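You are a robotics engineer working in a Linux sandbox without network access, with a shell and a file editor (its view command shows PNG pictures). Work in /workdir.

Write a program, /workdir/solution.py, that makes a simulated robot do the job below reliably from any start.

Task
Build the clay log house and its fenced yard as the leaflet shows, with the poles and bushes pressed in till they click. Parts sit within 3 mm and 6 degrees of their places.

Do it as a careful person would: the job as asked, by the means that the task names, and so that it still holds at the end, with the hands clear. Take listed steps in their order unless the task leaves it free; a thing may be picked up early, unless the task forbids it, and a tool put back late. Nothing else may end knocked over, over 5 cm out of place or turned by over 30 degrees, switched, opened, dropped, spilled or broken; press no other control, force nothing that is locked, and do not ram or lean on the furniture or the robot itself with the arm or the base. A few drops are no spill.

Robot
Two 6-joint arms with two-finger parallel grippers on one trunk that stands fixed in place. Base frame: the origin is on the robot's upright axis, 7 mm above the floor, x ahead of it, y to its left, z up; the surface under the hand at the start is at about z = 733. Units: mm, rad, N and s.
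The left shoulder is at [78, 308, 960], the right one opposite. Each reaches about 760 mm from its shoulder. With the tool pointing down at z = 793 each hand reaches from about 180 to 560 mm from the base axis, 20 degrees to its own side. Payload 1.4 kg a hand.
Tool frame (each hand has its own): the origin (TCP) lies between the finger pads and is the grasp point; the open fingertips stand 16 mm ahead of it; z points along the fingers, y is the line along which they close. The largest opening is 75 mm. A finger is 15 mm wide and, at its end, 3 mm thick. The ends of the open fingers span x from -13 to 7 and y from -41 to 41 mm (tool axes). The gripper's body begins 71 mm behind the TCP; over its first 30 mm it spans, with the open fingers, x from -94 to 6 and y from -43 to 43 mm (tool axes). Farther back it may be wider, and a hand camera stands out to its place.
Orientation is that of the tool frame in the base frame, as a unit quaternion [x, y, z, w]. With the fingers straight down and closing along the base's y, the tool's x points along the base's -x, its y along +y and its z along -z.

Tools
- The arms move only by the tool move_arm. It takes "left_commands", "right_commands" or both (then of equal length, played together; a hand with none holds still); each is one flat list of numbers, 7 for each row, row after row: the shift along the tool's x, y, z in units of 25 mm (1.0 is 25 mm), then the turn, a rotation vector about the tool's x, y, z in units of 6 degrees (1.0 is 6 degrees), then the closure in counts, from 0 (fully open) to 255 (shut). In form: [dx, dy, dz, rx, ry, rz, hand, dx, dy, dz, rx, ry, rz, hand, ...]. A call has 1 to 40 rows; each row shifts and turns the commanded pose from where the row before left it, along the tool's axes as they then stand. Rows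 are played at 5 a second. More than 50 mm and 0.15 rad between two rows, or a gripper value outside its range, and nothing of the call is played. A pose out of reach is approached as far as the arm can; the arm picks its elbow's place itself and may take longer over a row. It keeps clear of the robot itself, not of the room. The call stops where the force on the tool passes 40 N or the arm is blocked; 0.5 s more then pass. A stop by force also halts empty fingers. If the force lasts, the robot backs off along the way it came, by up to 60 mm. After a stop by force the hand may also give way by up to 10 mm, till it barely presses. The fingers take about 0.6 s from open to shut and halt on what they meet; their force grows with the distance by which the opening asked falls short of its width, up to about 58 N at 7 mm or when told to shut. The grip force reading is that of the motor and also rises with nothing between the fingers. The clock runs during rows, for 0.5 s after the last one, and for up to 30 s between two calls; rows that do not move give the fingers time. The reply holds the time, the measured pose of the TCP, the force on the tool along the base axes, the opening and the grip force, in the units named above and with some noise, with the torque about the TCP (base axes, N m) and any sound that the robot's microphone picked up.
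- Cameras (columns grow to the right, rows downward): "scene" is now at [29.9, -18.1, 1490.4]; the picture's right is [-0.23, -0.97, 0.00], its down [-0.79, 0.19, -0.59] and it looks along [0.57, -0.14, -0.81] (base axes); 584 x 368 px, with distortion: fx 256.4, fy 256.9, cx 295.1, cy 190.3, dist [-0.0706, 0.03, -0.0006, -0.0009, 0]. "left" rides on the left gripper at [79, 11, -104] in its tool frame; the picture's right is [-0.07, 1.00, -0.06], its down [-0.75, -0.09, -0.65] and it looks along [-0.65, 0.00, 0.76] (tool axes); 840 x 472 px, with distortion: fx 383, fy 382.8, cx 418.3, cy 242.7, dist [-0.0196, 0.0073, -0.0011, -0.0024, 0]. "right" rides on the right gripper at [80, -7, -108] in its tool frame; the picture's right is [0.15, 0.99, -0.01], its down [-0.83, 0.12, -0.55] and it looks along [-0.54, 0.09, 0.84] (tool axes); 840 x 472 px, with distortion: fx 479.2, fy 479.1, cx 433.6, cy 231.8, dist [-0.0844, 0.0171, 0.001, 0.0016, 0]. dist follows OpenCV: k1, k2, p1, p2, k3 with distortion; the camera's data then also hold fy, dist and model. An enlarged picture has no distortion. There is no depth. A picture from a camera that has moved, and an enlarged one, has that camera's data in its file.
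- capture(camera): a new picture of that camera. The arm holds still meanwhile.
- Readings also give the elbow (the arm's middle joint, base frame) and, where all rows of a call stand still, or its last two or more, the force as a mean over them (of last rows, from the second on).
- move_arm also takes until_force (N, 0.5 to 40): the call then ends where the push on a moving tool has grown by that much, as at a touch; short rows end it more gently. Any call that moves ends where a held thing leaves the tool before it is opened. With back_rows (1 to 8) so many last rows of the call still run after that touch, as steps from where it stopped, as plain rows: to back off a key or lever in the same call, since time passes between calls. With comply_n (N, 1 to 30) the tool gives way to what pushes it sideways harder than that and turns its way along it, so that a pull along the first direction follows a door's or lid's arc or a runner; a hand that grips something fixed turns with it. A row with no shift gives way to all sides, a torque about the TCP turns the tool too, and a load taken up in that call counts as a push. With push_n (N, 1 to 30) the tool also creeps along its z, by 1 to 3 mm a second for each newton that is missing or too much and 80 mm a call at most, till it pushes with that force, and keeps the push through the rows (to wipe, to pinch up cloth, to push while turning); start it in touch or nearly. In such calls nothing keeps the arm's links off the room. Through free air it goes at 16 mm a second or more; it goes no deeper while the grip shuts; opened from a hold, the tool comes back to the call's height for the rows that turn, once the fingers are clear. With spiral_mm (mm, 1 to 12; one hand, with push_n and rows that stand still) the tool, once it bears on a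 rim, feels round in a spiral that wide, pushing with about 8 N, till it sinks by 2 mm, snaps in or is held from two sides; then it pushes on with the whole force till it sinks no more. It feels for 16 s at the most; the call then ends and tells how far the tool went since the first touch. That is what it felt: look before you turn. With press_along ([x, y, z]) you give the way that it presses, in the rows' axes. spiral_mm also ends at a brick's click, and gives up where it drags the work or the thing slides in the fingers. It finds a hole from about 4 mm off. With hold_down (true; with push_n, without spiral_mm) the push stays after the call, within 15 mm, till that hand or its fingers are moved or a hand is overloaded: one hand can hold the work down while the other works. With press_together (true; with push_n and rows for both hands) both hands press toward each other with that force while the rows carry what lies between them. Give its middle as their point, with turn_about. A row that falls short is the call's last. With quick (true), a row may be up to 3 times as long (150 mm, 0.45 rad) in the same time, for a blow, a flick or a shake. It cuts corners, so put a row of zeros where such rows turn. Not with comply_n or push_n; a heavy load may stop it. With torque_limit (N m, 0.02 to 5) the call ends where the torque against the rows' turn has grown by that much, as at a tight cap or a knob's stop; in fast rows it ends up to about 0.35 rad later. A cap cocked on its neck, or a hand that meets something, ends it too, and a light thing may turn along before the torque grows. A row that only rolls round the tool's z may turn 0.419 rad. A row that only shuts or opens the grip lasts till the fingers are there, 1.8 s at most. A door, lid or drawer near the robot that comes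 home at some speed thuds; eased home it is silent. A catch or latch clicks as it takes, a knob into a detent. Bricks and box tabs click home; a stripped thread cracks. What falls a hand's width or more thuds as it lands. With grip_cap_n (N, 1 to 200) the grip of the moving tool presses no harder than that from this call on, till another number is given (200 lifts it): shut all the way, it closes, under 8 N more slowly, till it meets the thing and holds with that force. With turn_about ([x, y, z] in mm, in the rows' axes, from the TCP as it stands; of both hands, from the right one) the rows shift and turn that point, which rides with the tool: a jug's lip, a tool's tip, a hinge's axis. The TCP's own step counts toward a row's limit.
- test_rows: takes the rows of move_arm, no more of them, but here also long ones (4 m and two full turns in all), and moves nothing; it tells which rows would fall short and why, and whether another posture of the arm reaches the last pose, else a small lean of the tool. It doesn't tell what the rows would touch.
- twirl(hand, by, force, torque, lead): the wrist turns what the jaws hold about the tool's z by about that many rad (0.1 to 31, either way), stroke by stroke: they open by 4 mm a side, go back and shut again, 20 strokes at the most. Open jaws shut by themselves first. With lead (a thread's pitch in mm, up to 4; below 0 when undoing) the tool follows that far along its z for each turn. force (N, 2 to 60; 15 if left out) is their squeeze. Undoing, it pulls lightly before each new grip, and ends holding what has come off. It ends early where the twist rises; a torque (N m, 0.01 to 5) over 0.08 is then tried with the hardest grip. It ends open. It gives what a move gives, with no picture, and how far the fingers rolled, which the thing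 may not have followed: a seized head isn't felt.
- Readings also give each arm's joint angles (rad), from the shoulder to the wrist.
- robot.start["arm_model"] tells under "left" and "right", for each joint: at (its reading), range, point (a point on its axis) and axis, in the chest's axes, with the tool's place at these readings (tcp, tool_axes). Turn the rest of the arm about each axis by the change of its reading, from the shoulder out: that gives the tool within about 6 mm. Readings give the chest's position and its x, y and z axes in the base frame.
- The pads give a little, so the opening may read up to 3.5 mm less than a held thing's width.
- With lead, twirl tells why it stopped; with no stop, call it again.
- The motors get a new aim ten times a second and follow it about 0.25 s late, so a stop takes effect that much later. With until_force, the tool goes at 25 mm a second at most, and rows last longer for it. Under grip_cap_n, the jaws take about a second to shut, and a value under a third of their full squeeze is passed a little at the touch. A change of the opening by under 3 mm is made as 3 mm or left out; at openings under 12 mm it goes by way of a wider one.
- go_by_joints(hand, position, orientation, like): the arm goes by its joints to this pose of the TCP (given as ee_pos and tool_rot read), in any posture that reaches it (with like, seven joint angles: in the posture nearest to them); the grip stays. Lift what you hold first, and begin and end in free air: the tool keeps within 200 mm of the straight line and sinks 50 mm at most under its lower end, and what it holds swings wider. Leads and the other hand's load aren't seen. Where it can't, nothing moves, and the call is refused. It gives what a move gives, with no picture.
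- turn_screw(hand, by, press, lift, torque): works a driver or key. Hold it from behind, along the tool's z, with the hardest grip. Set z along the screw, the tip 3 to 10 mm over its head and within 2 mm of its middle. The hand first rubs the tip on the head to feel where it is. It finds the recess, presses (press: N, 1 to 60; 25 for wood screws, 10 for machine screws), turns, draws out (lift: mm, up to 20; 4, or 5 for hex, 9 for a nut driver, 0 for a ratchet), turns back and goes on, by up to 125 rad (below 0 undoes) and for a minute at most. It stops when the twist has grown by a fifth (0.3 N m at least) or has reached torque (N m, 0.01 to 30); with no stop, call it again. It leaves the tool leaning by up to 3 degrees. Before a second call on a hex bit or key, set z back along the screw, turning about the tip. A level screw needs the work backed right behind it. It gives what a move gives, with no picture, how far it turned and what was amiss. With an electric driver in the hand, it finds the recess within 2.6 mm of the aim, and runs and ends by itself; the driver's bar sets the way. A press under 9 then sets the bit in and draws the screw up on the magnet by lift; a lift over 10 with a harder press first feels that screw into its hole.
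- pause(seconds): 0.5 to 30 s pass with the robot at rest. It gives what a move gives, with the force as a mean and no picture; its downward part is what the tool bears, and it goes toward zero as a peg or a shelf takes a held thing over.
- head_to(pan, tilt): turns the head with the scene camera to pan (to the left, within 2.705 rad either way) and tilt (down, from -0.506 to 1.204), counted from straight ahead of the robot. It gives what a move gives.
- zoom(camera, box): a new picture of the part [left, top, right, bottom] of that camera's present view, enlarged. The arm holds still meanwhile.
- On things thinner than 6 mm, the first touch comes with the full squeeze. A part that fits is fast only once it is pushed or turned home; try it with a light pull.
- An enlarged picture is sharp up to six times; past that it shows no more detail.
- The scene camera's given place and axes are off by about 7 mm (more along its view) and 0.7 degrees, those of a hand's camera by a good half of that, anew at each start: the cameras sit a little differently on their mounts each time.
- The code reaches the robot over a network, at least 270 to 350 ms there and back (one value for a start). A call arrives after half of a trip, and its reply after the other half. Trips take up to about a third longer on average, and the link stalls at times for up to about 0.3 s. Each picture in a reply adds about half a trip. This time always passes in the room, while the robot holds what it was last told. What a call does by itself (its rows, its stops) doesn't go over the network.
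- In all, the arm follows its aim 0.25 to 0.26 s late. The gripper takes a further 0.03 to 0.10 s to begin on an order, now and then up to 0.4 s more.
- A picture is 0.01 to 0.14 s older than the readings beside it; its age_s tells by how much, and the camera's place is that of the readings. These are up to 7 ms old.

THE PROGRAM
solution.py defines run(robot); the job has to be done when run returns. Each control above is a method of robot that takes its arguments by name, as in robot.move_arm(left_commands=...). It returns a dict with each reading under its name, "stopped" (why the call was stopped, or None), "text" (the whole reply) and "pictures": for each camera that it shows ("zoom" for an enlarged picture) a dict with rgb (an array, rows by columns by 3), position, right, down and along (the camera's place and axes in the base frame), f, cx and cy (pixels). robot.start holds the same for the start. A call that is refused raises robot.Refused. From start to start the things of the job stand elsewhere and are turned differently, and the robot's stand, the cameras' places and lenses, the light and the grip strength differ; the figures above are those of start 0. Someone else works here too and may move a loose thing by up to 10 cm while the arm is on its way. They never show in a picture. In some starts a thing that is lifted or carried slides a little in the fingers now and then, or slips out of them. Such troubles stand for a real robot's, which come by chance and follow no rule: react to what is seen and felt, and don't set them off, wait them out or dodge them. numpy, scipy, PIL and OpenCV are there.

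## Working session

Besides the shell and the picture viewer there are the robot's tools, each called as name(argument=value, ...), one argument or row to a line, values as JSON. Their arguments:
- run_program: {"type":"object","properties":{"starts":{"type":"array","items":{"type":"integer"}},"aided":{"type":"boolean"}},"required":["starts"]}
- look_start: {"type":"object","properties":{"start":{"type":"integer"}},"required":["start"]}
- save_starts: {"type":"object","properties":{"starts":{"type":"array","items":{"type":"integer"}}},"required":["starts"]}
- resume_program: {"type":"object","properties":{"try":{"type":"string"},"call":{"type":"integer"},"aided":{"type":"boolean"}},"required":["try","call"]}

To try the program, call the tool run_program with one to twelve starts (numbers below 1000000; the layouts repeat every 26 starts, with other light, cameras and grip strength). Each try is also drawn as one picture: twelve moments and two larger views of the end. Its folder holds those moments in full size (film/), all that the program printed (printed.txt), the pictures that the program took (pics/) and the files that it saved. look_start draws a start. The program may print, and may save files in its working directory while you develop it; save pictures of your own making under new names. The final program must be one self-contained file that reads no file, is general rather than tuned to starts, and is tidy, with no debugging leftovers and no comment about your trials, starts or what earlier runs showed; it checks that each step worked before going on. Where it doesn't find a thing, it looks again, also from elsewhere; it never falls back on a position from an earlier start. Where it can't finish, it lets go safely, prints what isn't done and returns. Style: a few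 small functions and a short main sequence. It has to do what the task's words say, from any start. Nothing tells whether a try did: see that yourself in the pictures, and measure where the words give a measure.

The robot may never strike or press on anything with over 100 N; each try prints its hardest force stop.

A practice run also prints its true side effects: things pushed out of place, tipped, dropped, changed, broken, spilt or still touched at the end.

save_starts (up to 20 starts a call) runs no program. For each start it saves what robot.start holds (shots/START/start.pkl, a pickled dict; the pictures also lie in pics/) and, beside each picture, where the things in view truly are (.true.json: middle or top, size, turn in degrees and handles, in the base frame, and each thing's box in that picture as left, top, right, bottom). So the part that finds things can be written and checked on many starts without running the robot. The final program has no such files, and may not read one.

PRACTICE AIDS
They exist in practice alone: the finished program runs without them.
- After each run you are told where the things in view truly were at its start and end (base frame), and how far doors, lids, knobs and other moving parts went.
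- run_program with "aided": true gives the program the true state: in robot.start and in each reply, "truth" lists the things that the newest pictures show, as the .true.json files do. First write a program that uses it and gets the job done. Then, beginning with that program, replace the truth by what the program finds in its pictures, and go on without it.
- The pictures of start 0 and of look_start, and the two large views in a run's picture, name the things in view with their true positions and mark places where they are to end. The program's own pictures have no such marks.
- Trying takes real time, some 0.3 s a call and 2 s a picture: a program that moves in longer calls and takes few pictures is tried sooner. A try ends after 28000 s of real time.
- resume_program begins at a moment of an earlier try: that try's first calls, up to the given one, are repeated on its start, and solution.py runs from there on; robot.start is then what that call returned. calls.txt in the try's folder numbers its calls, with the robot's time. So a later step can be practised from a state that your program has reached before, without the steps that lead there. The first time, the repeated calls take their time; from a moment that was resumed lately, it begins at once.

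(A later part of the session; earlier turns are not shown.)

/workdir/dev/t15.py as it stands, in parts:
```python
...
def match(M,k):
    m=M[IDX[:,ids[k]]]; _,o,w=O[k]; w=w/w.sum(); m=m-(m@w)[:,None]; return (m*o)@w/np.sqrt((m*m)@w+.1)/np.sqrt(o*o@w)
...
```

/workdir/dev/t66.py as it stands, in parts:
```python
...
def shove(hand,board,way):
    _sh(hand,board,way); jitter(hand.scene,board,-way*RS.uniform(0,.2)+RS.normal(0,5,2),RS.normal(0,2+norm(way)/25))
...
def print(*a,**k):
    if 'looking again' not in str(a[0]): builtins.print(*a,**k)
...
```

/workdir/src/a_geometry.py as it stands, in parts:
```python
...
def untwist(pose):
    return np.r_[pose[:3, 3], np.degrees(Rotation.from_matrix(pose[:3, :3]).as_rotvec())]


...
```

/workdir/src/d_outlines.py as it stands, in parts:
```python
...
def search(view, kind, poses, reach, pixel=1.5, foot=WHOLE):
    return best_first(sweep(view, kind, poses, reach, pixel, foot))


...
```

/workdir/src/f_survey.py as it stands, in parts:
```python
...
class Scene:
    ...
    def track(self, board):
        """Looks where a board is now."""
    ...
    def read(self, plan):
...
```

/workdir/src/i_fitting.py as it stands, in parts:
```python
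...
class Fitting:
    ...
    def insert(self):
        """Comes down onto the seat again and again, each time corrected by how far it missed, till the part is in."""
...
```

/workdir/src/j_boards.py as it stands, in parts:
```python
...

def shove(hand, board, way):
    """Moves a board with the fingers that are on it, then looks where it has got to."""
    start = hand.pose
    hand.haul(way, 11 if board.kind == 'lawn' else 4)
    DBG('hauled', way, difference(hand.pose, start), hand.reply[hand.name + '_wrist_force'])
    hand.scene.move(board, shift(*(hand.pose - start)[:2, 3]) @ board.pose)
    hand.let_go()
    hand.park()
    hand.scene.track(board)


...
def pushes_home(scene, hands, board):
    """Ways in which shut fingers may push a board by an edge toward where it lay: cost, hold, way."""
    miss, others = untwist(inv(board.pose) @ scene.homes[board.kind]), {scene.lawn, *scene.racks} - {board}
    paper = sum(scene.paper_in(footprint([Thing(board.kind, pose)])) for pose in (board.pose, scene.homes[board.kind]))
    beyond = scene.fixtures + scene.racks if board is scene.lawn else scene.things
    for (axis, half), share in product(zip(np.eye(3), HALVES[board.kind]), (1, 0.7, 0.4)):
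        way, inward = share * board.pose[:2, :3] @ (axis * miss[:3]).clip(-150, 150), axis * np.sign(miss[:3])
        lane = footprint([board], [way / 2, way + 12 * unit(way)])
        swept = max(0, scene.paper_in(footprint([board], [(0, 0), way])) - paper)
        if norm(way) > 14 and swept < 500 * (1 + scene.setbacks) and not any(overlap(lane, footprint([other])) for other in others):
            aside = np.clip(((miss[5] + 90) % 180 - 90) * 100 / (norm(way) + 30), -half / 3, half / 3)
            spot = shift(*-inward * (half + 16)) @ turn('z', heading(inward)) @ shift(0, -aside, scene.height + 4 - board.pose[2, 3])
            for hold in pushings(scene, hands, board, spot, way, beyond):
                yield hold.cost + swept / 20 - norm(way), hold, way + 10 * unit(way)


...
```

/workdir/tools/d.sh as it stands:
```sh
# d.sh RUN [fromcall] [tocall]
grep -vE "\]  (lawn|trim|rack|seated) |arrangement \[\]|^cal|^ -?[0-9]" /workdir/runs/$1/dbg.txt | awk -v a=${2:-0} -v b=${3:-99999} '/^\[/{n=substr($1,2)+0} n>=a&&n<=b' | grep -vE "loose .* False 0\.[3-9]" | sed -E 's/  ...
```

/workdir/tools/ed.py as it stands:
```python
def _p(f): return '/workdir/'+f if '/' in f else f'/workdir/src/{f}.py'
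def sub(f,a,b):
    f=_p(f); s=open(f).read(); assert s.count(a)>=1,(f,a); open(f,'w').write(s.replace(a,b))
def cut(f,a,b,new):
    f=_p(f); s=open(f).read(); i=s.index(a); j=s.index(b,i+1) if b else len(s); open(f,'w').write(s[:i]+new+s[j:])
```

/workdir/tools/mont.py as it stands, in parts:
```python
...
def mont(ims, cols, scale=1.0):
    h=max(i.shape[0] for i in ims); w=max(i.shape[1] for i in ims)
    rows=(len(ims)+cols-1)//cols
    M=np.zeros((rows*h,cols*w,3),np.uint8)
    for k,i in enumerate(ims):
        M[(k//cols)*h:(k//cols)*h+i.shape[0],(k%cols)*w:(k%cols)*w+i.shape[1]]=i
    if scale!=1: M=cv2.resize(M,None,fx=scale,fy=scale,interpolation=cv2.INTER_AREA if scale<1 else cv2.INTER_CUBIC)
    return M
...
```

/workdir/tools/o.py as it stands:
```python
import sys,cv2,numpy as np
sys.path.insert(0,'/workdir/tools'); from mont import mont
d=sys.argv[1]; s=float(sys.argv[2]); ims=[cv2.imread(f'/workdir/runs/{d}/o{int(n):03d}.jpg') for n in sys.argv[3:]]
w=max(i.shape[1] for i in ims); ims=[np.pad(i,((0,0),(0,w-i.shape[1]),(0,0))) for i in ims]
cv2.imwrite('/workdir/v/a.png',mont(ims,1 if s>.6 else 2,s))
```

View /workdir/v/a.png

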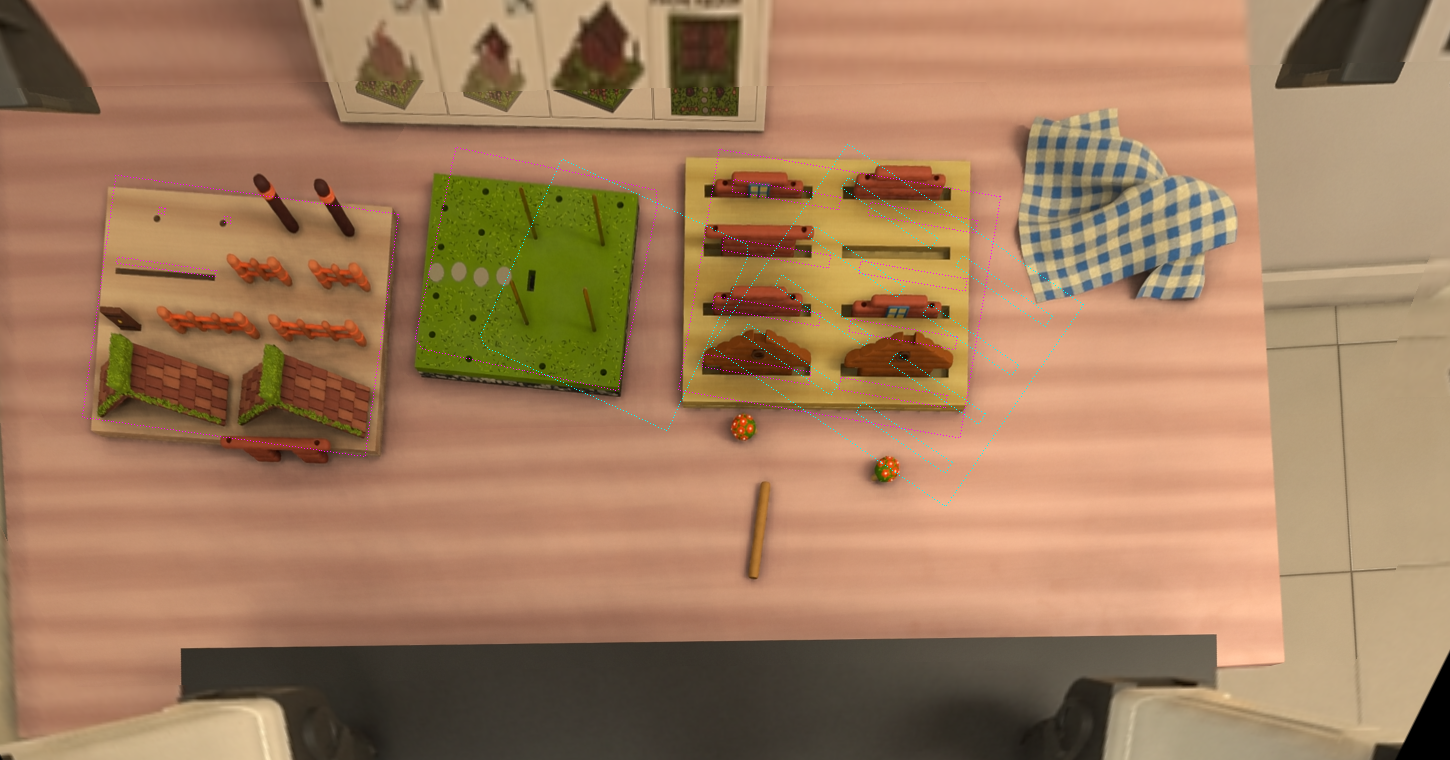

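```bash
cd /workdir && python3 - <<'E'
exec(open('tools/ed.py').read())
sub('j_boards','''    """Ways in which shut fingers may push a board by an edge toward where it lay: cost, hold, way."""
    miss, others = untwist(inv(board.pose) @ scene.homes[board.kind]), {scene.lawn, *scene.racks} - {board}
''','''    """Ways in which shut fingers may push a board by an edge toward where it lay: cost, hold, way."""
    miss = untwist(inv(board.pose) @ scene.homes[board.kind])
    others = {*scene.racks, *[scene.lawn] * (scene.setbacks < 2)} - {board}  # if need be, a rack shoves the lawn along
''')
sub('j_boards','''            shove(hand, board, way)
        else:''','''            shove(hand, board, way)
            scene.track(scene.lawn)
        else:''')
E
python3 dev/t66.py 24 | cut -c250-; for r in 63 70 78; do grep -n "TROUBLE" runs/049_start$r/dbg.txt | cut -c1-200; done; W=150 bash tools/d.sh 049_start70 800 1090
```

```text
n/sho[41,28] push:lawn[49,-13] push:lawn[43,-17] lawn/sho[14,47] push:wall[30,59] TROUBLE the lawn cannot be dragged push:wall[21,-12] push:wall[23,41] TROUBLE the lawn cannot be dragged push:wall[41,60] 20 29s
410:[896 1281s] TROUBLE Lost('the lawn is not where it was') drag < put_racks_back | 
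461:[1079 1546s] TROUBLE Lost('the lawn has moved') lawn_view < drag < put_racks_back | 
446:[985 1422s] TROUBLE Trouble('the roof half does not go in') insert < _dropping < place_part | 
94:[212 343s] TROUBLE Trouble('stopped in row 6 (left hand): the held thing left the tool; the commanded pose is now the measured one') heed < play < slide < lift < take < fetch < place_part | time_s:
[804] located #59 beam 0.64 [-0.1 -0.8 -0.1 0.1 -0 -0.2] 0.64 0.64 0.64 0.64 true[-0.6 -0 1.1] yaw 0 tilt 5/0
ckpt 804
[804] ===== roof half
[811] located #60 roof half 0.5 [-3 -3.7 -0.6 -1.4 2.5 2.5] 0.50 0.51 0.51 0.51 true[1.2 2.7 -0.2] yaw -2 tilt 0/4
[814] gripped [0.8 0 -0 -0.1 0 0.1] 11.2
[815] fetched roof half right 1.99
[826] located #61 roof half 0.45 [2.3 1.5 -1.2 -0.4 -2.6 1 ] 0.43 0.45 0.45 0.45 true[1.4 -2.9 0.3] yaw -1 tilt 0/3
[833] gripped [2 2 0.7 0.1 -0.2 0.1] 11.0
[834] fetched roof half right 0.02
[843] located #62 roof half 0.42 [1.2 -0.9 -2.6 0 0.9 -1.2] 0.43 0.42 0.42 0.42 true[-0.7 -0.1 0.3] yaw 2 tilt 2/1
[845] located #63 roof half 0.41 [0.3 -0.3 -3.3 0.1 1.2 -1.1] 0.41 0.42 0.41 0.42 0.41 true[0 -0.6 0.9] yaw 1 tilt 2/1
[849] landed [-0.8 0.1 -1.8 -0.2 0.3 0.1] [1.0, 0.3, 1.4]
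[850] probed [2.7 -1.2 -1.1 -0.3 -0.4 0.1] [-2.3, -1.2, 5.2]
[851] pushed 5 [2.4 -0.8 -0.9 -0.2 -0.5 0.1] [-0.6, -0.9, 4.3] []
[859] located #64 roof half 0.42 [-0.6 0.9 0.8 0.8 0.2 0.1] 0.42 0.42 0.42 0.42 true[0.8 0.4 0.1] yaw -0 tilt 0/1
[861] located #65 roof half 0.43 [-0.5 0.7 -0 -0.4 -0.1 0.2] 0.42 0.42 0.43 0.43 0.43 true[0.8 -0 0.9] yaw -0 tilt 0/0
ckpt 861
[861] ===== roof half
[866] located #66 roof half 0.49 [-1.3 -5.7 -4.4 -0.5 -1.1 1.6] 0.21 0.45 0.53 0.52 true[4.1 5.1 3.1] yaw 1 tilt 0/2
[873] gripped [-1.6 0.6 1.4 -0 0.3 0.1] 11.0
[874] fetched roof half right 0.54
[882] located #67 roof half 0.37 [1.4 0.8 1.3 0.5 0.8 -0.1] 0.36 0.38 0.38 0.38 true[-1.2 1 1.1] yaw -0 tilt 1/2
[884] located #68 roof half 0.34 [0.2 1 1.6 0.4 0.9 -0.9] 0.35 0.35 0.35 0.35 0.33 true[-0.1 0.7 0.8] yaw 1 tilt 1/3
[888] landed [-0.7 -0.4 13 -0.9 1.1 0.4] [1.6, 0.6, 10.3]
[889] probed [0.3 1.4 19.2 0.8 -1 0.5] [1.8, 2.9, 10.9]
[892] landed [-1.2 -0.9 13.3 -1.1 1.4 0.1] [2.0, 3.0, 9.3]
[893] probed [0.3 2.4 19.4 1.2 -1.2 0.3] [1.5, 1.2, 9.0]
[898] located #69 roof half 0.4 [0.8 -1 0.2 -0.5 -0.5 -0.2] 0.40 0.40 0.40 0.40 true[-0.7 0.5 0.9] yaw -0 tilt 3/1
[899] located #70 roof half 0.41 [0.9 -1.2 0.1 -0.5 -0.6 -0.3] 0.42 0.41 0.42 0.42 0.42 true[-0.8 0.7 0.9] yaw 0 tilt 3/2
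[901] landed [-1.3 -0.1 12.9 -1 1.2 -0.1] [2.1, 2.4, 11.0]
[902] probed [0 1.3 18.5 1.1 -1.1 0 ] [-2.9, -2.2, 7.0]
[905] landed [-0.5 -0.7 12.9 -0.9 1.1 0.2] [2.3, 2.1, 10.8]
[906] probed [-0.4 1.8 19 0.8 -1 0.4] [2.5, 1.8, 11.1]
[912] located #71 roof half 0.41 [-1.1 0.4 0.2 0.9 0.6 -0 ] 0.41 0.41 0.41 0.41 true[-0.1 0.2 1 ] yaw 1 tilt 2/1
[913] located #72 roof half 0.41 [-1 0.4 0.2 1 0.6 0 ] 0.41 0.41 0.41 0.41 0.41 true[-0.2 0.3 1 ] yaw 1 tilt 2/1
[915] landed [0.4 0 13.3 -0.9 1.4 0 ] [1.1, 3.0, 10.9]
[916] probed [-0.9 0.4 19.4 1 -1.2 0 ] [-3.4, -2.9, 9.3]
[919] landed [0.1 0.3 13.4 -0.9 1.4 -0.1] [1.1, 2.3, 10.4]
[920] probed [-1.6 1.6 19.5 1.1 -1.4 0.2] [-0.2, -1.1, 8.3]
[926] located #73 roof half 0.42 [-1 0.2 0.6 -0.8 -0.5 -0.5] 0.42 0.41 0.42 0.42 true[0.8 -0.1 -0.2] yaw 0 tilt 3/1
[927] located #74 roof half 0.42 [-1.1 0.2 0.6 -0.9 -0.4 -0.6] 0.42 0.42 0.42 0.42 0.42 true[0.8 -0.1 -0.2] yaw 1 tilt 3/1
[929] landed [0.3 -0.5 13.8 -0.9 1.4 0.2] [0.1, 1.5, 10.4]
[930] probed [-1.7 1.8 19.8 1 -1.2 0.4] [1.0, 0.7, 10.4]
[933] landed [0.7 0 14 -1.3 1.9 -0 ] [0.6, 1.5, 9.3]
[934] probed [-0.9 0.7 20.1 1.4 -1.7 0 ] [2.4, 2.2, 10.0]
[942] located #75 roof half 0.4 [0.6 0.7 -0.3 0.2 -0.3 0.7] 0.40 0.40 0.39 0.40 true[0.2 -0.7 0.6] yaw 0 tilt 3/2
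[943] located #76 roof half 0.4 [0.4 0.8 -0.8 0.8 0.6 0.9] 0.41 0.41 0.41 0.41 0.41 true[-0.1 -0.4 1.1] yaw 0 tilt 3/2
[945] landed [-1.2 0.2 13.4 -1 1.3 -0.2] [1.0, 2.6, 10.7]
[946] probed [0.1 0.6 19 1 -0.9 0 ] [-1.2, 0.5, 10.0]
[949] landed [0.5 -0.7 13.4 -0.8 1 0.1] [2.1, 2.4, 9.9]
[950] probed [-1.9 1.4 19.5 0.9 -0.9 0.1] [0.6, 0.6, 8.7]
[956] located #77 roof half 0.41 [-0.7 0.3 1.1 -0.8 -0.4 -0.5] 0.42 0.41 0.42 0.42 true[0.5 -1 -0.1] yaw 0 tilt 3/1
[957] located #78 roof half 0.42 [-0.8 0.2 1.1 -0.8 -0.5 -0.6] 0.42 0.42 0.43 0.42 0.42 true[0.6 -1 -0.1] yaw 1 tilt 3/1
[959] landed [0.3 -0.8 14.1 -1.3 1.5 -0.1] [1.2, 2.6, 11.6]
[960] probed [-1.3 2.6 20.2 1.3 -1.3 0.1] [-0.4, 0.8, 9.4]
[963] landed [-0.6 -0.8 14.1 -0.9 1.1 -0 ] [0.1, 1.2, 10.6]
[964] probed [-0.9 2.8 20 1.1 -1.2 0.2] [0.6, -0.6, 7.8]
[970] located #79 roof half 0.4 [0.6 -0.8 -0.8 0.6 0.5 0.2] 0.39 0.41 0.40 0.40 true[0.4 -0.4 0.7] yaw 1 tilt 3/1
[971] located #80 roof half 0.39 [0.6 -0.8 -1 0.9 0.9 0.4] 0.40 0.43 0.40 0.40 0.40 true[0.1 -0.2 0.9] yaw 0 tilt 3/1
[973] landed [-0.2 0.4 13.9 -1.2 1.4 0.1] [0.8, 1.5, 10.2]
[974] probed [-1 0.7 19.6 1.2 -1.1 0.3] [-0.6, 0.4, 9.4]
[977] landed [-0.7 1.4 0.9 -0.5 0.8 0 ] [-0.6, 0.2, 0.8]
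[978] probed [-1.2 1.9 2.2 1.3 -0.3 0.3] [0.9, 1.3, 7.1]
[984] located #81 roof half 0.37 [-0.2 0.4 -0.3 0 0.1 0 ] 0.37 0.37 0.37 0.37 true[0.6 -0.3 1 ] yaw 1 tilt 2/1
[985] located #82 roof half 0.39 [-0.1 0.4 -0.5 0.3 0.2 0.2] 0.39 0.39 0.39 0.39 0.39 true[0.5 -0.2 1.1] yaw 1 tilt 2/1
[985] TROUBLE Trouble('the roof half does not go in') insert < _dropping < place_part | 
ckpt 985
[1003] surveyed; missing [] wall [586 -2.7]
[1003] ===== pass right [430 0 970 -24.5 -31.9 101.3]
[1008] located #83 roof half 0.43 [0.3 1.7 0.3 -1.2 -1.3 -0.2] 0.42 0.10 0.43 0.11 true[1.5 0 1.6] yaw -0 tilt 36/36
[1013] gripped [1.2 1.2 -0.4 -0 0.2 0.2] 7.7
[1018] ===== pass left [430 0 970 -24.5 -31.9 101.3]
[1021] located #84 roof half 0.25 [2.2 -2.5 -1.3 -1.2 0.6 0.8] 0.25 0.05 0.25 0.23 true[-1.1 1.7 3.1] yaw 0 tilt 37/37
[1027] gripped [0.7 0.5 -1.7 -0 0 0.1] 11.2
[1033] fetched roof half right 0.01
[1042] located #85 roof half 0.4 [-1.1 0.9 -1.1 0.6 0.2 -0.2] 0.40 0.40 0.40 0.40 true[-0.6 0.1 0.8] yaw -0 tilt 1/2
[1044] located #86 roof half 0.38 [0.4 0.5 -1.4 0.5 -1.2 0.3] 0.39 0.38 0.39 0.37 0.38 true[-1.3 0.4 1.1] yaw -1 tilt 1/1
[1048] landed [0.3 0.6 -0.8 -0.4 0.7 0.3] [4.6, 4.0, 5.1]
[1049] probed [-1.4 0.5 3.8 0.4 -0.7 0.4] [-2.3, -1.3, 7.9]
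[1052] landed [0.2 -2 -2.5 -0.7 0.8 -0 ] [2.0, 2.4, 0.2]
[1053] probed [-3.4 2.5 -1.2 0.2 -0.3 0.3] [0.3, -0.6, 5.2]
[1054] pushed 5 [-2.2 0.2 -1.4 -0.2 0.2 0 ] [-2.6, -2.6, 3.7] []
[1062] located #87 roof half 0.44 [0.2 -2.4 0.9 -1.4 -1.7 1 ] 0.43 0.46 0.43 0.43 true[-0.2 0.9 -0 ] yaw -1 tilt 0/2
[1066] located #88 roof half 0.42 [-1.4 -1.5 0.4 -0.3 0.1 -0.7] 0.42 0.43 0.43 0.42 0.42 true[0.3 0.5 0.4] yaw 1 tilt 0/0
ckpt 1066
[1066] ===== back [('wall rack', array([97., 2., 0., 0., 0., 3.]))]
[1066] ===== push wall rack [106.7 -0.9]
[1079] hauled [106.7 -0.9] [112.5 -1.1 2.3 0.1 -1.7 0 ] [-4.3, -0.3, 0.2]
[1085] ===== back []
```

```bash
cd /workdir && python3 tools/o.py 049_start70 0.7 68 70 76 80; sed -n 886,890p runs/049_start70/calls.txt | cut -c1-300
```

```text
886 1279.9 s move_arm
887 1281.0 s go_by_joints
888 1283.8 s move_arm
889 1285.1 s move_arm
890 1286.3 s move_arm
```

View /workdir/v/a.png

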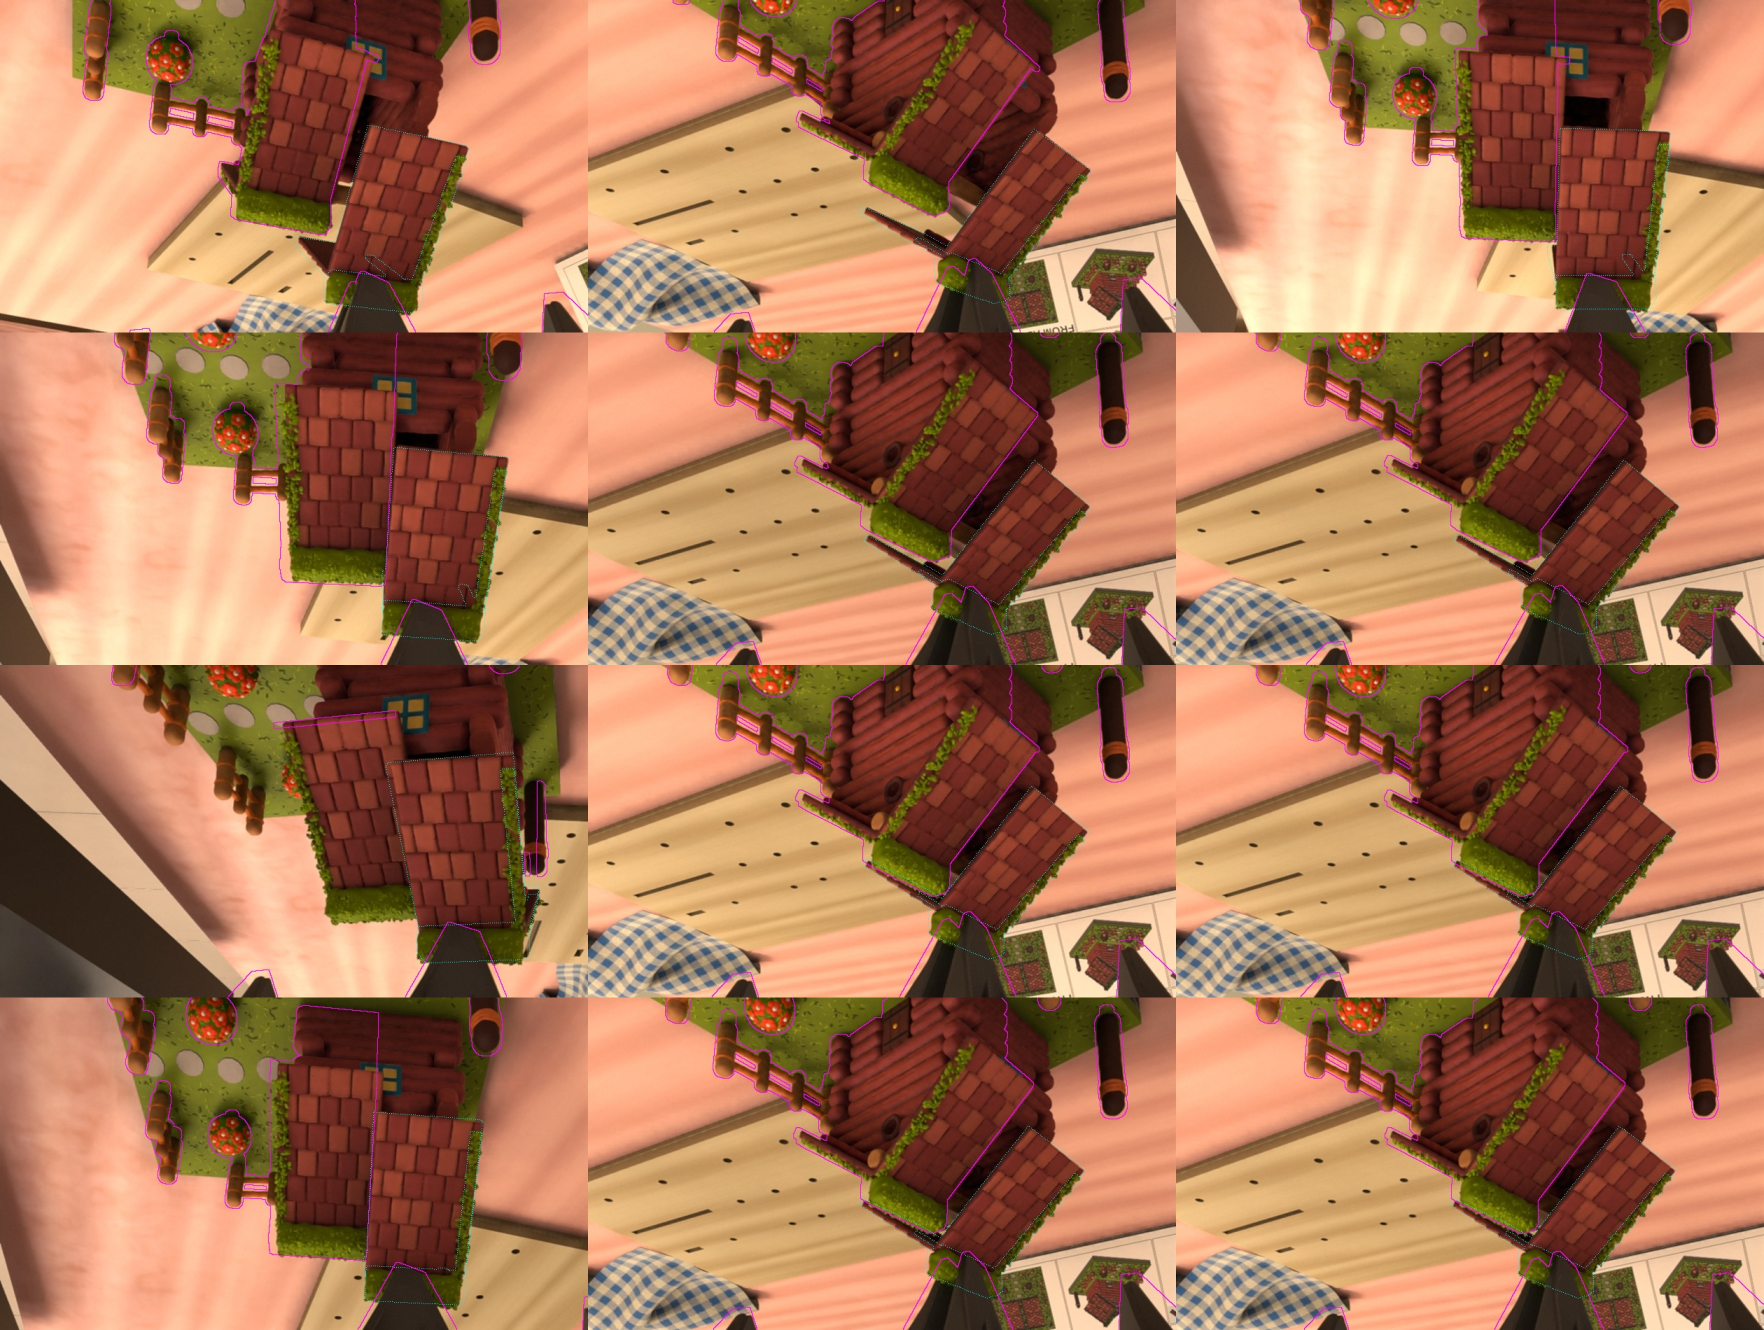

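```bash
cd /workdir && cat src/e_arm.py
```

```text
# ---------------------------------------------------------------- the arms

UPPER_ARM, FOREARM, FOREARM_BEND, WRIST = 264, 252.24, 0.2402, 74
HAND, CAMERA = shift(44, 0, 166.3), (85, 0, -115)
JOINT_LOW = np.array([-2.58, -1.53, 0.3, -1.53, 0.04, -2.05])
JOINT_HIGH = np.array([3.0, 2.05, 3.05, 1.53, 3.1, 2.05])
STIFFNESS = np.array([80e3, 80e3, 80e3, 10e3, 10e3, 10e3])  # N mm / rad
LAG = np.array([0.005, 0.013, 0.006, 0.006, 0.010, 0.007])  # by which friction holds the joints back
RUN_UP = np.array([0.012, 0, 0.012, 0.025, 0.025, 0.025])  # which gets them all moving
PLAY = np.array([0.0015, 0.004, 0.002, 0.008, 0.008, 0.005])  # within which it is of no use to correct them


class Arm:
    """One arm with its gripper and camera. Poses and angles are the true ones unless they are called read."""

    def __init__(self, robot, name):
        self.robot, self.name = robot, name
        self.side = 1 if name == 'right' else -1
        self.shoulder = self.read_shoulder = np.array([60, -300 * self.side, 960.0])
        self.offsets = np.zeros(6)
        self.opening, self.clicks = 75, 0
        self.note(robot.start)
        self.command = self.read
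        camera = as_view(robot.start['pictures'][name])
        self.lens = camera.lens
        self.mount = self.read_mount = inv(self.read) @ camera.pose

    def links(self, angles):
        """The shoulder, the elbow and the two wrist joints."""
        slopes = np.cumsum(angles[1:4]) - [0, FOREARM_BEND, 0]
        steps = np.c_[np.sin(slopes), np.zeros(3), np.cos(slopes)] * [[UPPER_ARM], [FOREARM], [WRIST]]
        swing = turn('z', np.degrees(self.side * angles[0]))
        return self.shoulder + apply(swing, np.cumsum([(20, 0, 0), *steps], 0))

    def forward(self, angles):
        swing, *pitches, lean, roll = np.degrees(angles)
        wrist = shift(*self.links(angles)[-1]) @ turn('z', self.side * swing) @ turn('y', sum(pitches))
        return wrist @ turn('x', self.side * (lean - 90)) @ turn('z', self.side * roll) @ HAND

    def inverse(self, pose):
        """The joint angles for a pose; one that is too far off is drawn in at its height."""
        x, y, z = apply(pose, -HAND[:3, 3]) - self.shoulder
        axes = turn('z', -heading((x, y))) @ pose
        pitch = np.arctan2(axes[0, 2], axes[2, 2]) % (2 * np.pi)
        up = np.clip(z - WRIST * np.cos(pitch), -500, 500)
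        out = min(np.hypot(x, y) - 20 - WRIST * np.sin(pitch), np.sqrt(513 ** 2 - up ** 2))
        bend = np.arccos(max((out ** 2 + up ** 2 - UPPER_ARM ** 2 - FOREARM ** 2) / (2 * UPPER_ARM * FOREARM), -1))
        upper = np.arctan2(out, up) - np.arctan2(FOREARM * np.sin(bend), UPPER_ARM + FOREARM * np.cos(bend))
        lean, roll = -np.arcsin(np.clip(axes[1, 2], -1, 1)), np.arctan2(axes[1, 0], axes[1, 1])
        return np.array([self.side * np.arctan2(y, x), upper, bend + FOREARM_BEND,
                         pitch - upper - bend - FOREARM_BEND, np.pi / 2 + self.side * lean, self.side * roll])

    def camera_room(self, angles):
        """How far the camera stays from the upper arm."""
        upper_arm = np.linspace(*self.links(angles)[:2], 9)
        return norm(upper_arm - apply(self.forward(angles), CAMERA), axis=1).min() - 85

    def slack(self, pose):
        """How many mm a pose lies within the arm's reach; a joint's limit counts like a lever of 200 mm."""
        angles = self.inverse(pose)
        links = self.links(angles)
        stretch = 506 - norm(links[2] - links[0]) - norm(links[3] - apply(pose, -HAND[:3, 3]))
        least = min(stretch, 200 * (np.minimum(angles - JOINT_LOW, JOINT_HIGH - angles).min() - 0.08))
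        return least if least < 0 else min(least, self.camera_room(angles))

    def jacobian(self, angles, held=np.eye(4)):
        """How a pose that rides with the tool is nudged by each joint."""
        here = self.forward(angles) @ held
        return np.array([difference(self.forward(angles + step) @ held, here) for step in 1e-5 * np.eye(6)]).T / 1e-5

    def adjust(self, errors):
        """Takes on the errors of the six joints (degrees), of the camera's mount (a twist) and of the shoulder."""
        self.offsets, self.mount = np.radians(errors[:6]), self.read_mount @ twist(errors[6:12])
        change = self.read_shoulder + errors[12:] - self.shoulder
        self.shoulder = self.shoulder + change
        self.read, self.command = shift(*change) @ self.read, shift(*change) @ self.command

    def note(self, reply):
        self.reply = reply
        self.clicks += 'snap' in reply.get('text', '')
        self.read = self.forward(np.delete(reply[self.name + '_joint angles'], 2))
        self.read[:3, 3] = reply[self.name + '_ee_pos'] + self.shoulder - self.read_shoulder
        self.width = reply[self.name + '_grip_width']

    @property
    def angles(self):
        return self.inverse(self.read) + self.offsets

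    @property
    def pose(self):
        return self.forward(self.angles)

    @property
    def aim(self):
        """The joint angles last commanded."""
        return self.inverse(self.command) + self.offsets

    def jump(self, angles):
        """Goes quickly by the joints through free air."""
        target = self.forward(angles - self.offsets)
        position = target[:3, 3] - self.shoulder + self.read_shoulder
        try:
            self.note(self.robot.go_by_joints(hand=self.name, position=position.tolist(),
                                              orientation=Rotation.from_matrix(target[:3, :3]).as_quat().tolist(),
                                              like=np.insert(angles - self.offsets, 2, 0).tolist()))
            self.command = target
        except self.robot.Refused:
            self.play([angles])
        self.heed()

    def heed(self):
        if self.reply['stopped'] or 'out of reach' in self.reply['text']:
            self.command = self.read
            raise Trouble(self.reply['stopped']) if self.reply['stopped'] else Stuck(f'the {self.name} arm falls short')

    def play(self, path, **options):
        """Goes through a list of joint angles, one row each, or more where a step is too long for one."""
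        rows = []
        for last, angles in zip([self.aim, *path], path):
            for count in range(2, 200):
                poses = [self.forward(between - self.offsets) for between in np.linspace(last, angles, count)[1:]]
                steps = np.array([untwist(inv(a) @ b) for a, b in zip([self.command, *poses], poses)])
                if norm(steps[:, :3], axis=1).max() < 48 and norm(steps[:, 3:], axis=1).max() < 8.4:
                    break
            rows += [[*step[:3] / 25, *step[3:] / 6, round(255 * (1 - self.opening / 75))] for step in steps]
            self.command = poses[-1]
        for first in range(0, len(rows), 40):
            commands = {self.name + '_commands': np.ravel(rows[first:first + 40]).tolist()}
            self.note(self.robot.move_arm(**commands, **options))
            self.heed()

    def leading(self, angles):
        """The command that takes the joints to these angles against their friction."""
        way = np.sign(angles - self.angles)
        lead = way * np.clip((self.aim - self.angles) * way, LAG, 3 * LAG)
        return np.where(abs(angles - self.angles) > PLAY, angles + lead, self.aim)

    def straining(self, angles, force):
        """What has to be added to the command for the soft joints to exert a force."""
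        return np.array(force) @ self.jacobian(angles, shift(z=12))[:3] / STIFFNESS

    def line(self, start, goal, step, force=(0, 0, 0)):
        """Commands for a straight way, so many mm a row, at whose end the tool exerts a force."""
        change = difference(goal, start)
        shares = np.linspace(0, 1, int(max(norm(change) / step, norm(force) / 5)) + 2)
        path = np.array([self.inverse(nudged(start, change * share)) for share in shares])
        lead = LAG * np.clip(np.diff(path, axis=0) * len(path) / 0.01, -1, 1)
        return list(path[1:] + lead + np.outer(shares[1:], self.straining(path[-1], force)))

    def slide(self, goal, step=15, force=(0, 0, 0)):
        self.play(self.line(self.pose, goal, step, force))

    def settle(self, goal, within):
        """Corrects the tool's pose till it is within so many mm and degrees."""
        for _ in range(3):
            if (abs(difference(goal, self.pose)) > within).any():
                self.play([self.leading(self.inverse(goal))])

    def stroke(self, goal, length):
        """Comes straight down to a pose, always with the same run-up, so that the joints trail alike each time."""
        path = [self.inverse(shift(z=height) @ goal) for height in np.arange(0, length + 13, 4)[::-1]]
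        run_up = RUN_UP * np.sign(path[0] - path[-1] + 1e-3)
        self.jump(path[0] + run_up)
        self.play([path[1] + run_up / 2, *path[3:]])

    def set_jaws(self, opening):
        """Takes the strain off the arm, then moves the fingers."""
        strain = abs(self.aim - self.angles).max()
        if strain > 0.03 or not self.opening:
            self.play(list(np.linspace(self.aim, self.angles, int(strain / 0.06) + 2)[1:]))
        self.opening = min(opening, 75)
        self.play([self.aim])

    def haul(self, way, force):
        """Drags or pushes something over the table, with the force that it turns out to need."""
        start, way = self.pose, np.append(way, 0)
        force = force * unit(way)
        for share in [*np.linspace(0, 1, int(norm(way) / 25) + 2)[1:], 1]:
            goal = shift(*share * way) @ start
            angles = self.inverse(goal)
            self.play(list(np.linspace(self.aim, angles + self.straining(angles, force), 5)[1:]))
            force = np.clip(force + 0.12 * difference(goal, self.pose)[:3], -22, 22)

    def look(self, point, radius):
        """A new picture that shows so many mm round a point."""
        whole = View(None, self.lens, self.pose @ self.mount)
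        view = enlarge(self.robot, self.name, whole, point, self.lens[1, 2] / radius / whole.scale(point))
        self.read = shift(*self.shoulder - self.read_shoulder) @ view.pose @ inv(self.read_mount)
        view.pose = self.pose @ self.mount
        return view

    def gazing(self, point, distance, bearing, dip, roll=0):
        """The tool's pose from which the camera sees a point beyond the fingers, along a bearing and downward."""
        camera = shift(*point) @ turn('z', bearing - 90) @ turn('x', -90 - dip) @ shift(z=-distance)
        return camera @ turn('z', 180 + roll) @ turn('x', -10) @ inv(self.mount)

    @property
    def parked(self):
        return shift(330, self.shoulder[1], 1190) @ turn('y', -48) @ DOWN

    def rise(self):
        self.jump(self.inverse(self.parked))


# ---------------------------------------------------------------- calibration

FINGERTIPS = np.array([(6.3, -39, 15.7), (6.3, 39, 15.7)])


def fingertip_rays(views, tool):
    """The directions, in the camera's axes, of the tips of the open fingers, which alone are dull in all views."""
    light = np.max([blur(2.0 * view.rgb.max(2) - view.rgb.min(2), 1) for view in views], 0)
    view, rays = views[-1], []
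    for tip, flank in zip(view.project(apply(tool, FINGERTIPS)), view.project(apply(tool, FINGERTIPS - (6, 0, 10)))):
        along = unit(tip - flank)
        offset = np.dstack(np.mgrid[:light.shape[0], :light.shape[1]][::-1]) - tip
        near = norm(offset, axis=2) < 0.17 * view.lens[0, 0]
        dark = near & (light < np.percentile(light[near], (2, 50)) @ (0.6, 0.4))
        labels = cv2.connectedComponents(dark.astype(np.uint8))[1]
        finger = offset[labels == np.bincount(labels[dark]).argmax()]
        front = (finger @ along).max()
        end = finger[finger @ along > front - 0.005 * view.lens[0, 0]].mean(0)
        rays.append(view.ray(tip + end + along * (front - end @ along)) @ view.pose[:3, :3])
    return np.array(rays)


def varied_postures(arm, point, count):
    """Postures, as unlike as may be, in which the arm looks at a point from high over the table's middle."""
    postures = []
    for x, y, z, roll in product((170, 250, 330, 410), (-30, 50, 130, 210, 290), (1000, 1070, 1140), (-60, -20, 20, 60)):
        sight = point - (x, -arm.side * y, z)
        dip = np.degrees(np.arcsin(-unit(sight)[2]))
        pose = arm.gazing(point, norm(sight), heading(sight), dip, roll)
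        angles = arm.inverse(pose)
        if dip > 35 and pose[2, 3] > 910 and arm.slack(pose) > 5 and abs(arm.links(angles)[:, 1]).max() < 340:
            postures.append(angles)
    chosen = [arm.aim]
    for _ in range(count):
        chosen.append(max(postures, key=lambda angles: norm((angles - chosen) * (2, 2, 1, 1, 1, 0.4), axis=1).min()))
    return sorted(chosen[1:], key=lambda angles: angles[5])


def sightings(arm, lawn):
    """Joint readings, each with the lawn's pose in the camera's frame, and the directions of the fingertips."""
    found, tips = [], []
    arm.adjust(np.zeros(15))
    for number, angles in enumerate(varied_postures(arm, lawn.pose[:3, 3], 9)):
        arm.jump(angles)
        view = arm.look(lawn.pose[:3, 3], 140)
        seen = lawn.seen_in(view)
        if seen is not None:
            found.append((arm.angles, inv(view.pose) @ seen))
        if number % 3 == 2:
            tips.append(arm.look(apply(arm.pose, FINGERTIPS.mean(0)), 38))
    if len(found) < 4:
        raise Trouble(f'the {arm.name} camera does not make out the lawn')
    rays = fingertip_rays(tips, arm.pose)
    arm.rise()
    return found, rays


def calibrate(arms, head, lawn):
    """Finds the errors of the joints' readings and of the cameras' places, with the lawn's true pose."""
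    data = [sightings(arm, lawn) for arm in arms]
    by_head, level = lawn.pose, upright(lawn.pose)
    seen = lawn.seen_in(head.look(by_head[:3, 3], 5.5))
    if seen is None or norm(difference(seen, by_head)) > 3:
        raise Lost('the lawn has moved')

    def misfits(values):
        lawn.pose = level @ shift(*values[30:33]) @ turn('z', values[33])
        out = [values[30:] / (10, 10, 10, 0.8)]
        for arm, (found, rays), errors in zip(arms, data, values[:30].reshape(2, 15)):
            arm.adjust(errors)
            out.append(errors / np.repeat((3, 6, 0.3, 8, 1.5), (6, 3, 3, 2, 1)))
            out.append((unit(apply(inv(arm.mount), FINGERTIPS)) - rays).ravel() / 0.002)
            out += [difference(arm.forward(angles + arm.offsets), lawn.pose @ inv(arm.mount @ seen))
                    / np.repeat((1, 0.2), 3) for angles, seen in found]
        return np.concatenate(out)

    rough = least_squares(misfits, np.zeros(34), loss='soft_l1', f_scale=3, ftol=1e-3).x
    misfits(least_squares(misfits, rough, loss='cauchy', f_scale=3, ftol=1e-4).x)
    head.correction = lawn.pose @ inv(by_head)
```

```bash
cd /workdir && cat > tools/stat.py <<'E'
import re,sys,glob,collections,numpy as np
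L=collections.defaultdict(list); T=collections.defaultdict(list)
for d in sorted(sum((glob.glob(f'/workdir/runs/{r}_*') for r in sys.argv[1:]),[])):
    kind=None;n=0;last=None
    for l in list(open(d+'/dbg.txt'))+['[0 0s] ===== back']:
        m=re.match(r'\[\d+ \d+s\] ===== (.*)',l)
        if m and not re.match('pass|drag|aside|push|nudge',m[1]):
            if kind: L[kind].append(n); T[kind].append(last)
            kind=None if m[1].startswith('back') else m[1].strip(); n=0
        if ' landed' in l: n+=1
        m=re.search(r'located.* true\[(.*?)\] yaw (\S+) tilt (\d+)',l)
        if m: last=[*map(float,m[1].split()),float(m[2]),float(m[3])]
        elif 'located' in l: last=None
for k in L:
    t=np.array([x for x in T[k] if x and abs(np.array(x[:3])).max()<20] or [[0]*5])
    print(k,L[k],'max|true|',abs(t).max(0))
E
python3 tools/stat.py 049 042; W=150 bash tools/d.sh 049_start63 860 1100
```

```text
lower side wall [1, 1, 1, 2, 1, 1, 1, 1, 1, 1, 1, 3, 1, 2, 2, 1, 1, 2, 1, 1, 1, 1, 3, 1, 1, 1, 1, 1, 1, 1, 2, 3, 1, 1, 1, 1, 1, 1, 1, 1] max|true| [1.3 1.  0.4 1.  0. ]
door [1, 1, 1, 1, 2, 1, 1, 1, 1, 1, 1, 2, 2, 1, 3, 1, 1, 1, 2, 1] max|true| [1.4 1.  0.9 2.  1. ]
doorway wall [1, 1, 1, 1, 1, 1, 1, 1, 1, 2, 1, 1, 1, 1, 1, 1, 1, 1, 1, 1] max|true| [1.  0.9 0.8 1.  1. ]
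plain end wall [3, 1, 2, 1, 1, 1, 2, 2, 2, 1, 1, 1, 1, 2, 1, 1, 1, 1, 2, 3] max|true| [1.6 0.9 0.4 1.  0. ]
short fence [1, 1, 1, 2, 1, 1, 1, 1, 1, 1, 2, 3, 2, 1, 2, 1, 1, 1, 1, 1, 1, 1, 1, 1, 1, 1, 1, 1, 1, 1, 1, 2, 1, 1, 1, 1, 1, 1, 1, 3] max|true| [1.5 1.3 1.1 1.  0. ]
long fence [1, 1, 3, 1, 1, 1, 8, 4, 1, 1, 1, 3, 1, 1, 1, 1, 1, 1, 1, 1, 1, 1, 3, 1, 1, 2, 1, 1, 1, 4, 2, 1, 1, 1, 2, 1, 1, 2, 1, 1] max|true| [  1.2   1.    9.1   1.  173. ]
bush [1, 1, 1, 1, 1, 1, 2, 2, 1, 2, 2, 3, 2, 3, 1, 2, 1, 1, 1, 1, 3, 1, 6, 2, 1, 1, 1, 1, 1, 1, 1, 3, 2, 1, 1, 1, 3, 1, 1, 1] max|true| [0 0 0 0 0]
pole [1, 4, 2, 1, 1, 1, 1, 1, 1, 3, 1, 3, 4, 3, 1, 1, 3, 3, 1, 1, 1, 1, 6, 1, 1, 1, 1, 1, 1, 1, 1, 1, 3, 1, 2, 2, 2, 5, 5, 1] max|true| [0 0 0 0 0]
window wall [1, 1, 3, 2, 1, 1, 1, 1, 1, 1, 1, 1, 1, 2, 1, 1, 1, 3, 1, 1, 1, 1, 1, 2, 1, 1, 1, 1, 3, 1, 2, 2, 1, 1, 1, 2, 1, 2, 3, 1] max|true| [1.2 1.  1.1 1.  0. ]
gable [1, 1, 1, 1, 1, 6, 2, 3, 1, 1, 1, 1, 3, 2, 1, 2, 2, 2, 2, 1, 3, 5, 1, 1, 1, 3, 1, 1, 4, 1, 1, 1, 2, 1, 3, 1, 3, 1, 1, 1] max|true| [1.  2.  1.7 1.  0. ]
beam [3, 1, 1, 4, 1, 1, 1, 2, 1, 4, 1, 2, 2, 2, 1, 1, 3, 1, 1, 2] max|true| [  1.8   1.4   1.1   1.  135. ]
roof half [1, 2, 1, 1, 1, 3, 1, 1, 1, 2, 1, 1, 1, 2, 1, 1, 1, 1, 1, 1, 1, 3, 1, 1, 1, 1, 1, 1, 1, 1, 1, 1, 1, 1, 1, 16, 1, 1, 1, 1] max|true| [1.2 2.5 1.6 2.  0. ]
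[861] landed [1.5 -0.7 13.2 -0.8 0.9 0.1] [3.0, 2.3, 10.9]
[862] probed [-1.7 0.5 19.3 0.7 -0.7 0.1] [-0.4, -1.1, 7.0]
[868] located #69 roof half 0.47 [1.5 -0.6 1 -0.2 -0.9 0.3] 0.48 0.47 0.48 0.47 true[-1 -0 0.4] yaw 1 tilt 3/2
[870] landed [-0.9 0.2 -0.8 -0.2 0.9 -0.2] [0.7, 0.7, 1.3]
[871] probed [-2 -0.9 -0.6 -0.2 -0.2 -0.1] [-1.0, -0.8, 6.7]
[872] pushed 5 [-1.8 -1.1 -1.1 0 0.1 0.2] [-2.7, -2.3, 4.8] []
[882] located #70 roof half 0.41 [-1.7 -2.3 0.5 -0.9 0.5 -0 ] 0.38 0.43 0.42 0.42 true[-1 1.4 0.3] yaw 0 tilt 0/1
[883] located #71 roof half 0.42 [-2 -2.5 1.2 -1 0.8 -0.3] 0.43 0.44 0.45 0.44 0.44 true[-0.9 1.5 -0.3] yaw 0 tilt 0/1
[892] located #72 roof half 0.46 [-0.1 0.1 -0.3 -0.2 0.1 -0.1] 0.46 0.45 0.45 0.46 true[-0.9 1.3 0 ] yaw 0 tilt 0/2
ckpt 892
[892] ===== back [('yard rack', array([104., 187., 0., 0., 0., 1.]))]
[892] ===== drag lawn [24.1 43.8] right pole [24.1 43.8]
[896] TROUBLE Lost('the lawn is not where it was') drag < put_racks_back | 
ckpt 896
[911] surveyed; missing [] wall [800 0.]
[911] ===== back [('yard rack', array([106., 186., 0., 0., 0., 1.]))]
[911] ===== drag lawn [24.1 43.8] right pole [24.1 43.8]
[916] gripped [-2.3 -1.4 0.2 -0.3 0.5 0 ] 10.7
[920] hauled [24.1 43.8] [26.4 46.2 0.8 1 -0.6 -0 ] [-11.9, -10.5, -0.2]
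[926] ===== back [('yard rack', array([106., 186., 0., 0., 0., 1.]))]
[926] ===== drag lawn [23.9 43.9] left pole [23.9 43.9]
[931] gripped [-0.2 0.2 0.6 -0.1 0 -0 ] 10.7
[935] hauled [23.9 43.9] [23.8 46.4 -0.4 0.7 -0.3 0.5] [-7.4, -5.7, -0.1]
[941] ===== back [('yard rack', array([106., 186., 0., 0., 0., 1.]))]
[941] ===== push lawn [152.4 48.7]
[953] hauled [152.4 48.7] [161.7 51.5 2.5 -0.6 -2 0.6] [-8.4, -2.5, 0.8]
[959] ===== back [('yard rack', array([106., 186., 0., 0., 0., 1.]))]
[959] ===== push yard rack [-16.3 68.1]
[966] hauled [-16.3 68.1] [-16.5 70.5 -1.4 0.9 0.6 0.2] [1.1, -1.1, 1.9]
[972] ===== back [('yard rack', array([122., 121., 0., 0., 0., 2.]))]
[972] ===== drag lawn [-16.4 47.2] left pole [-16.4 47.2]
[980] gripped [0.9 -2.2 0.6 -0.5 -0.2 -0.2] 10.9
[984] hauled [-16.4 47.2] [-15.9 47.9 -1.3 0.4 0.4 0.4] [6.3, -8.0, 0.4]
[990] ===== back [('yard rack', array([122., 121., 0., 0., 0., 2.]))]
[990] ===== push yard rack [-22 99.3]
[999] hauled [-22 99.3] [-22 99.3 -0.7 0.5 0 0.3] [4.0, -1.3, 1.3]
[1005] ===== back [('yard rack', array([144., 26., 0., 0., 0., 1.]))]
[1005] ===== drag lawn [-22.4 44.7] left short fence [-22.4 44.7]
[1014] gripped [-1 -0.9 -1.1 0 0.3 -0.1] 7.0
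[1017] hauled [-22.4 44.7] [-19.8 41 -2.1 0.2 -1.4 -2.4] [4.8, -8.4, -0.2]
[1025] ===== back [('yard rack', array([144., 26., 0., 0., 0., 1.]))]
[1025] ===== drag lawn [-18.8 46.3] left long fence [-18.8 46.3]
[1032] gripped [1.3 0.5 1 -0.1 -0.4 0.2] 6.9
[1036] hauled [-18.8 46.3] [-17.4 45.9 -0.5 0.5 -0.3 0 ] [3.9, -10.5, 0.6]
[1043] ===== back [('yard rack', array([144., 26., 0., 0., 0., 1.]))]
[1043] ===== drag lawn [-18.6 46.4] left pole [-18.6 46.4]
[1049] gripped [0.5 -0 -1.1 -0 -0.1 -0 ] 10.8
[1053] hauled [-18.6 46.4] [-18.7 44.6 -0.3 0.8 0.3 -0.3] [8.7, -10.0, 1.0]
[1059] ===== back [('yard rack', array([144., 26., 0., 0., 0., 1.]))]
[1059] ===== push yard rack [152.2 35.1]
[1070] hauled [152.2 35.1] [226 67.8 33.1 8.3 -15.9 -1.5] [-0.7, -1.3, 0.4]
[1076] ===== back [('yard rack', array([-25., -25., 0., 0., 0., -18.]))]
[1076] ===== drag lawn [-37.2 33.4] left short fence [-37.2 33.4]
[1079] TROUBLE Lost('the lawn has moved') lawn_view < drag < put_racks_back | 
ckpt 1079
[1094] surveyed; missing [] wall [800 0.]
[1094] ===== back []
```

```bash
cd /workdir && ls runs/049_start63/s*.jpg; python3 - <<'E'
import cv2,sys,glob
sys.path.insert(0,'tools'); from mont import mont
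fs=sorted(glob.glob('runs/049_start63/s*.jpg'),key=lambda f:int(f.split('/s')[-1][:-4]))
ims=[cv2.imread(f)[50:,100:1350] for f in fs]
cv2.imwrite('v/a.png',mont(ims,2,.7))
E
grep -n "\] *rack\|\] *lawn" runs/049_start63/dbg.txt | tail -12
```

```text
runs/049_start63/s1094.jpg
runs/049_start63/s229.jpg
runs/049_start63/s64.jpg
runs/049_start63/s911.jpg
404:[892 1276s]  lawn left [ 1.3 -0.7 -0.3 -0.1 -0.2  0.1]
409:[896 1281s]  lawn right None
415:[913 1297s]  lawn right None
420:[928 1320s]  lawn left None
429:[972 1389s]  rack 0.82776797 [ 1.  -4.9  0.   0.   0.  -1. ]
432:[974 1392s]  lawn left [ 1.4 -2.1  1.  -0.1 -0.5 -0.2]
438:[1005 1438s]  rack 0.805024 [-0.4 -3.9  0.   0.   0.   0.5]
441:[1008 1442s]  lawn left [ 0.8 -2.6  1.  -0.3 -0.3 -0. ]
446:[1028 1469s]  lawn left [ 1.9  2.   0.8 -0.1 -0.2  0.6]
451:[1045 1494s]  lawn left None
457:[1076 1542s]  rack 0.38492182 [-56.8 -17.1   0.    0.    0.   19.5]
460:[1079 1546s]  lawn left [25.3 64.6 -0.2 -0.1 -0.2 24.2]
```

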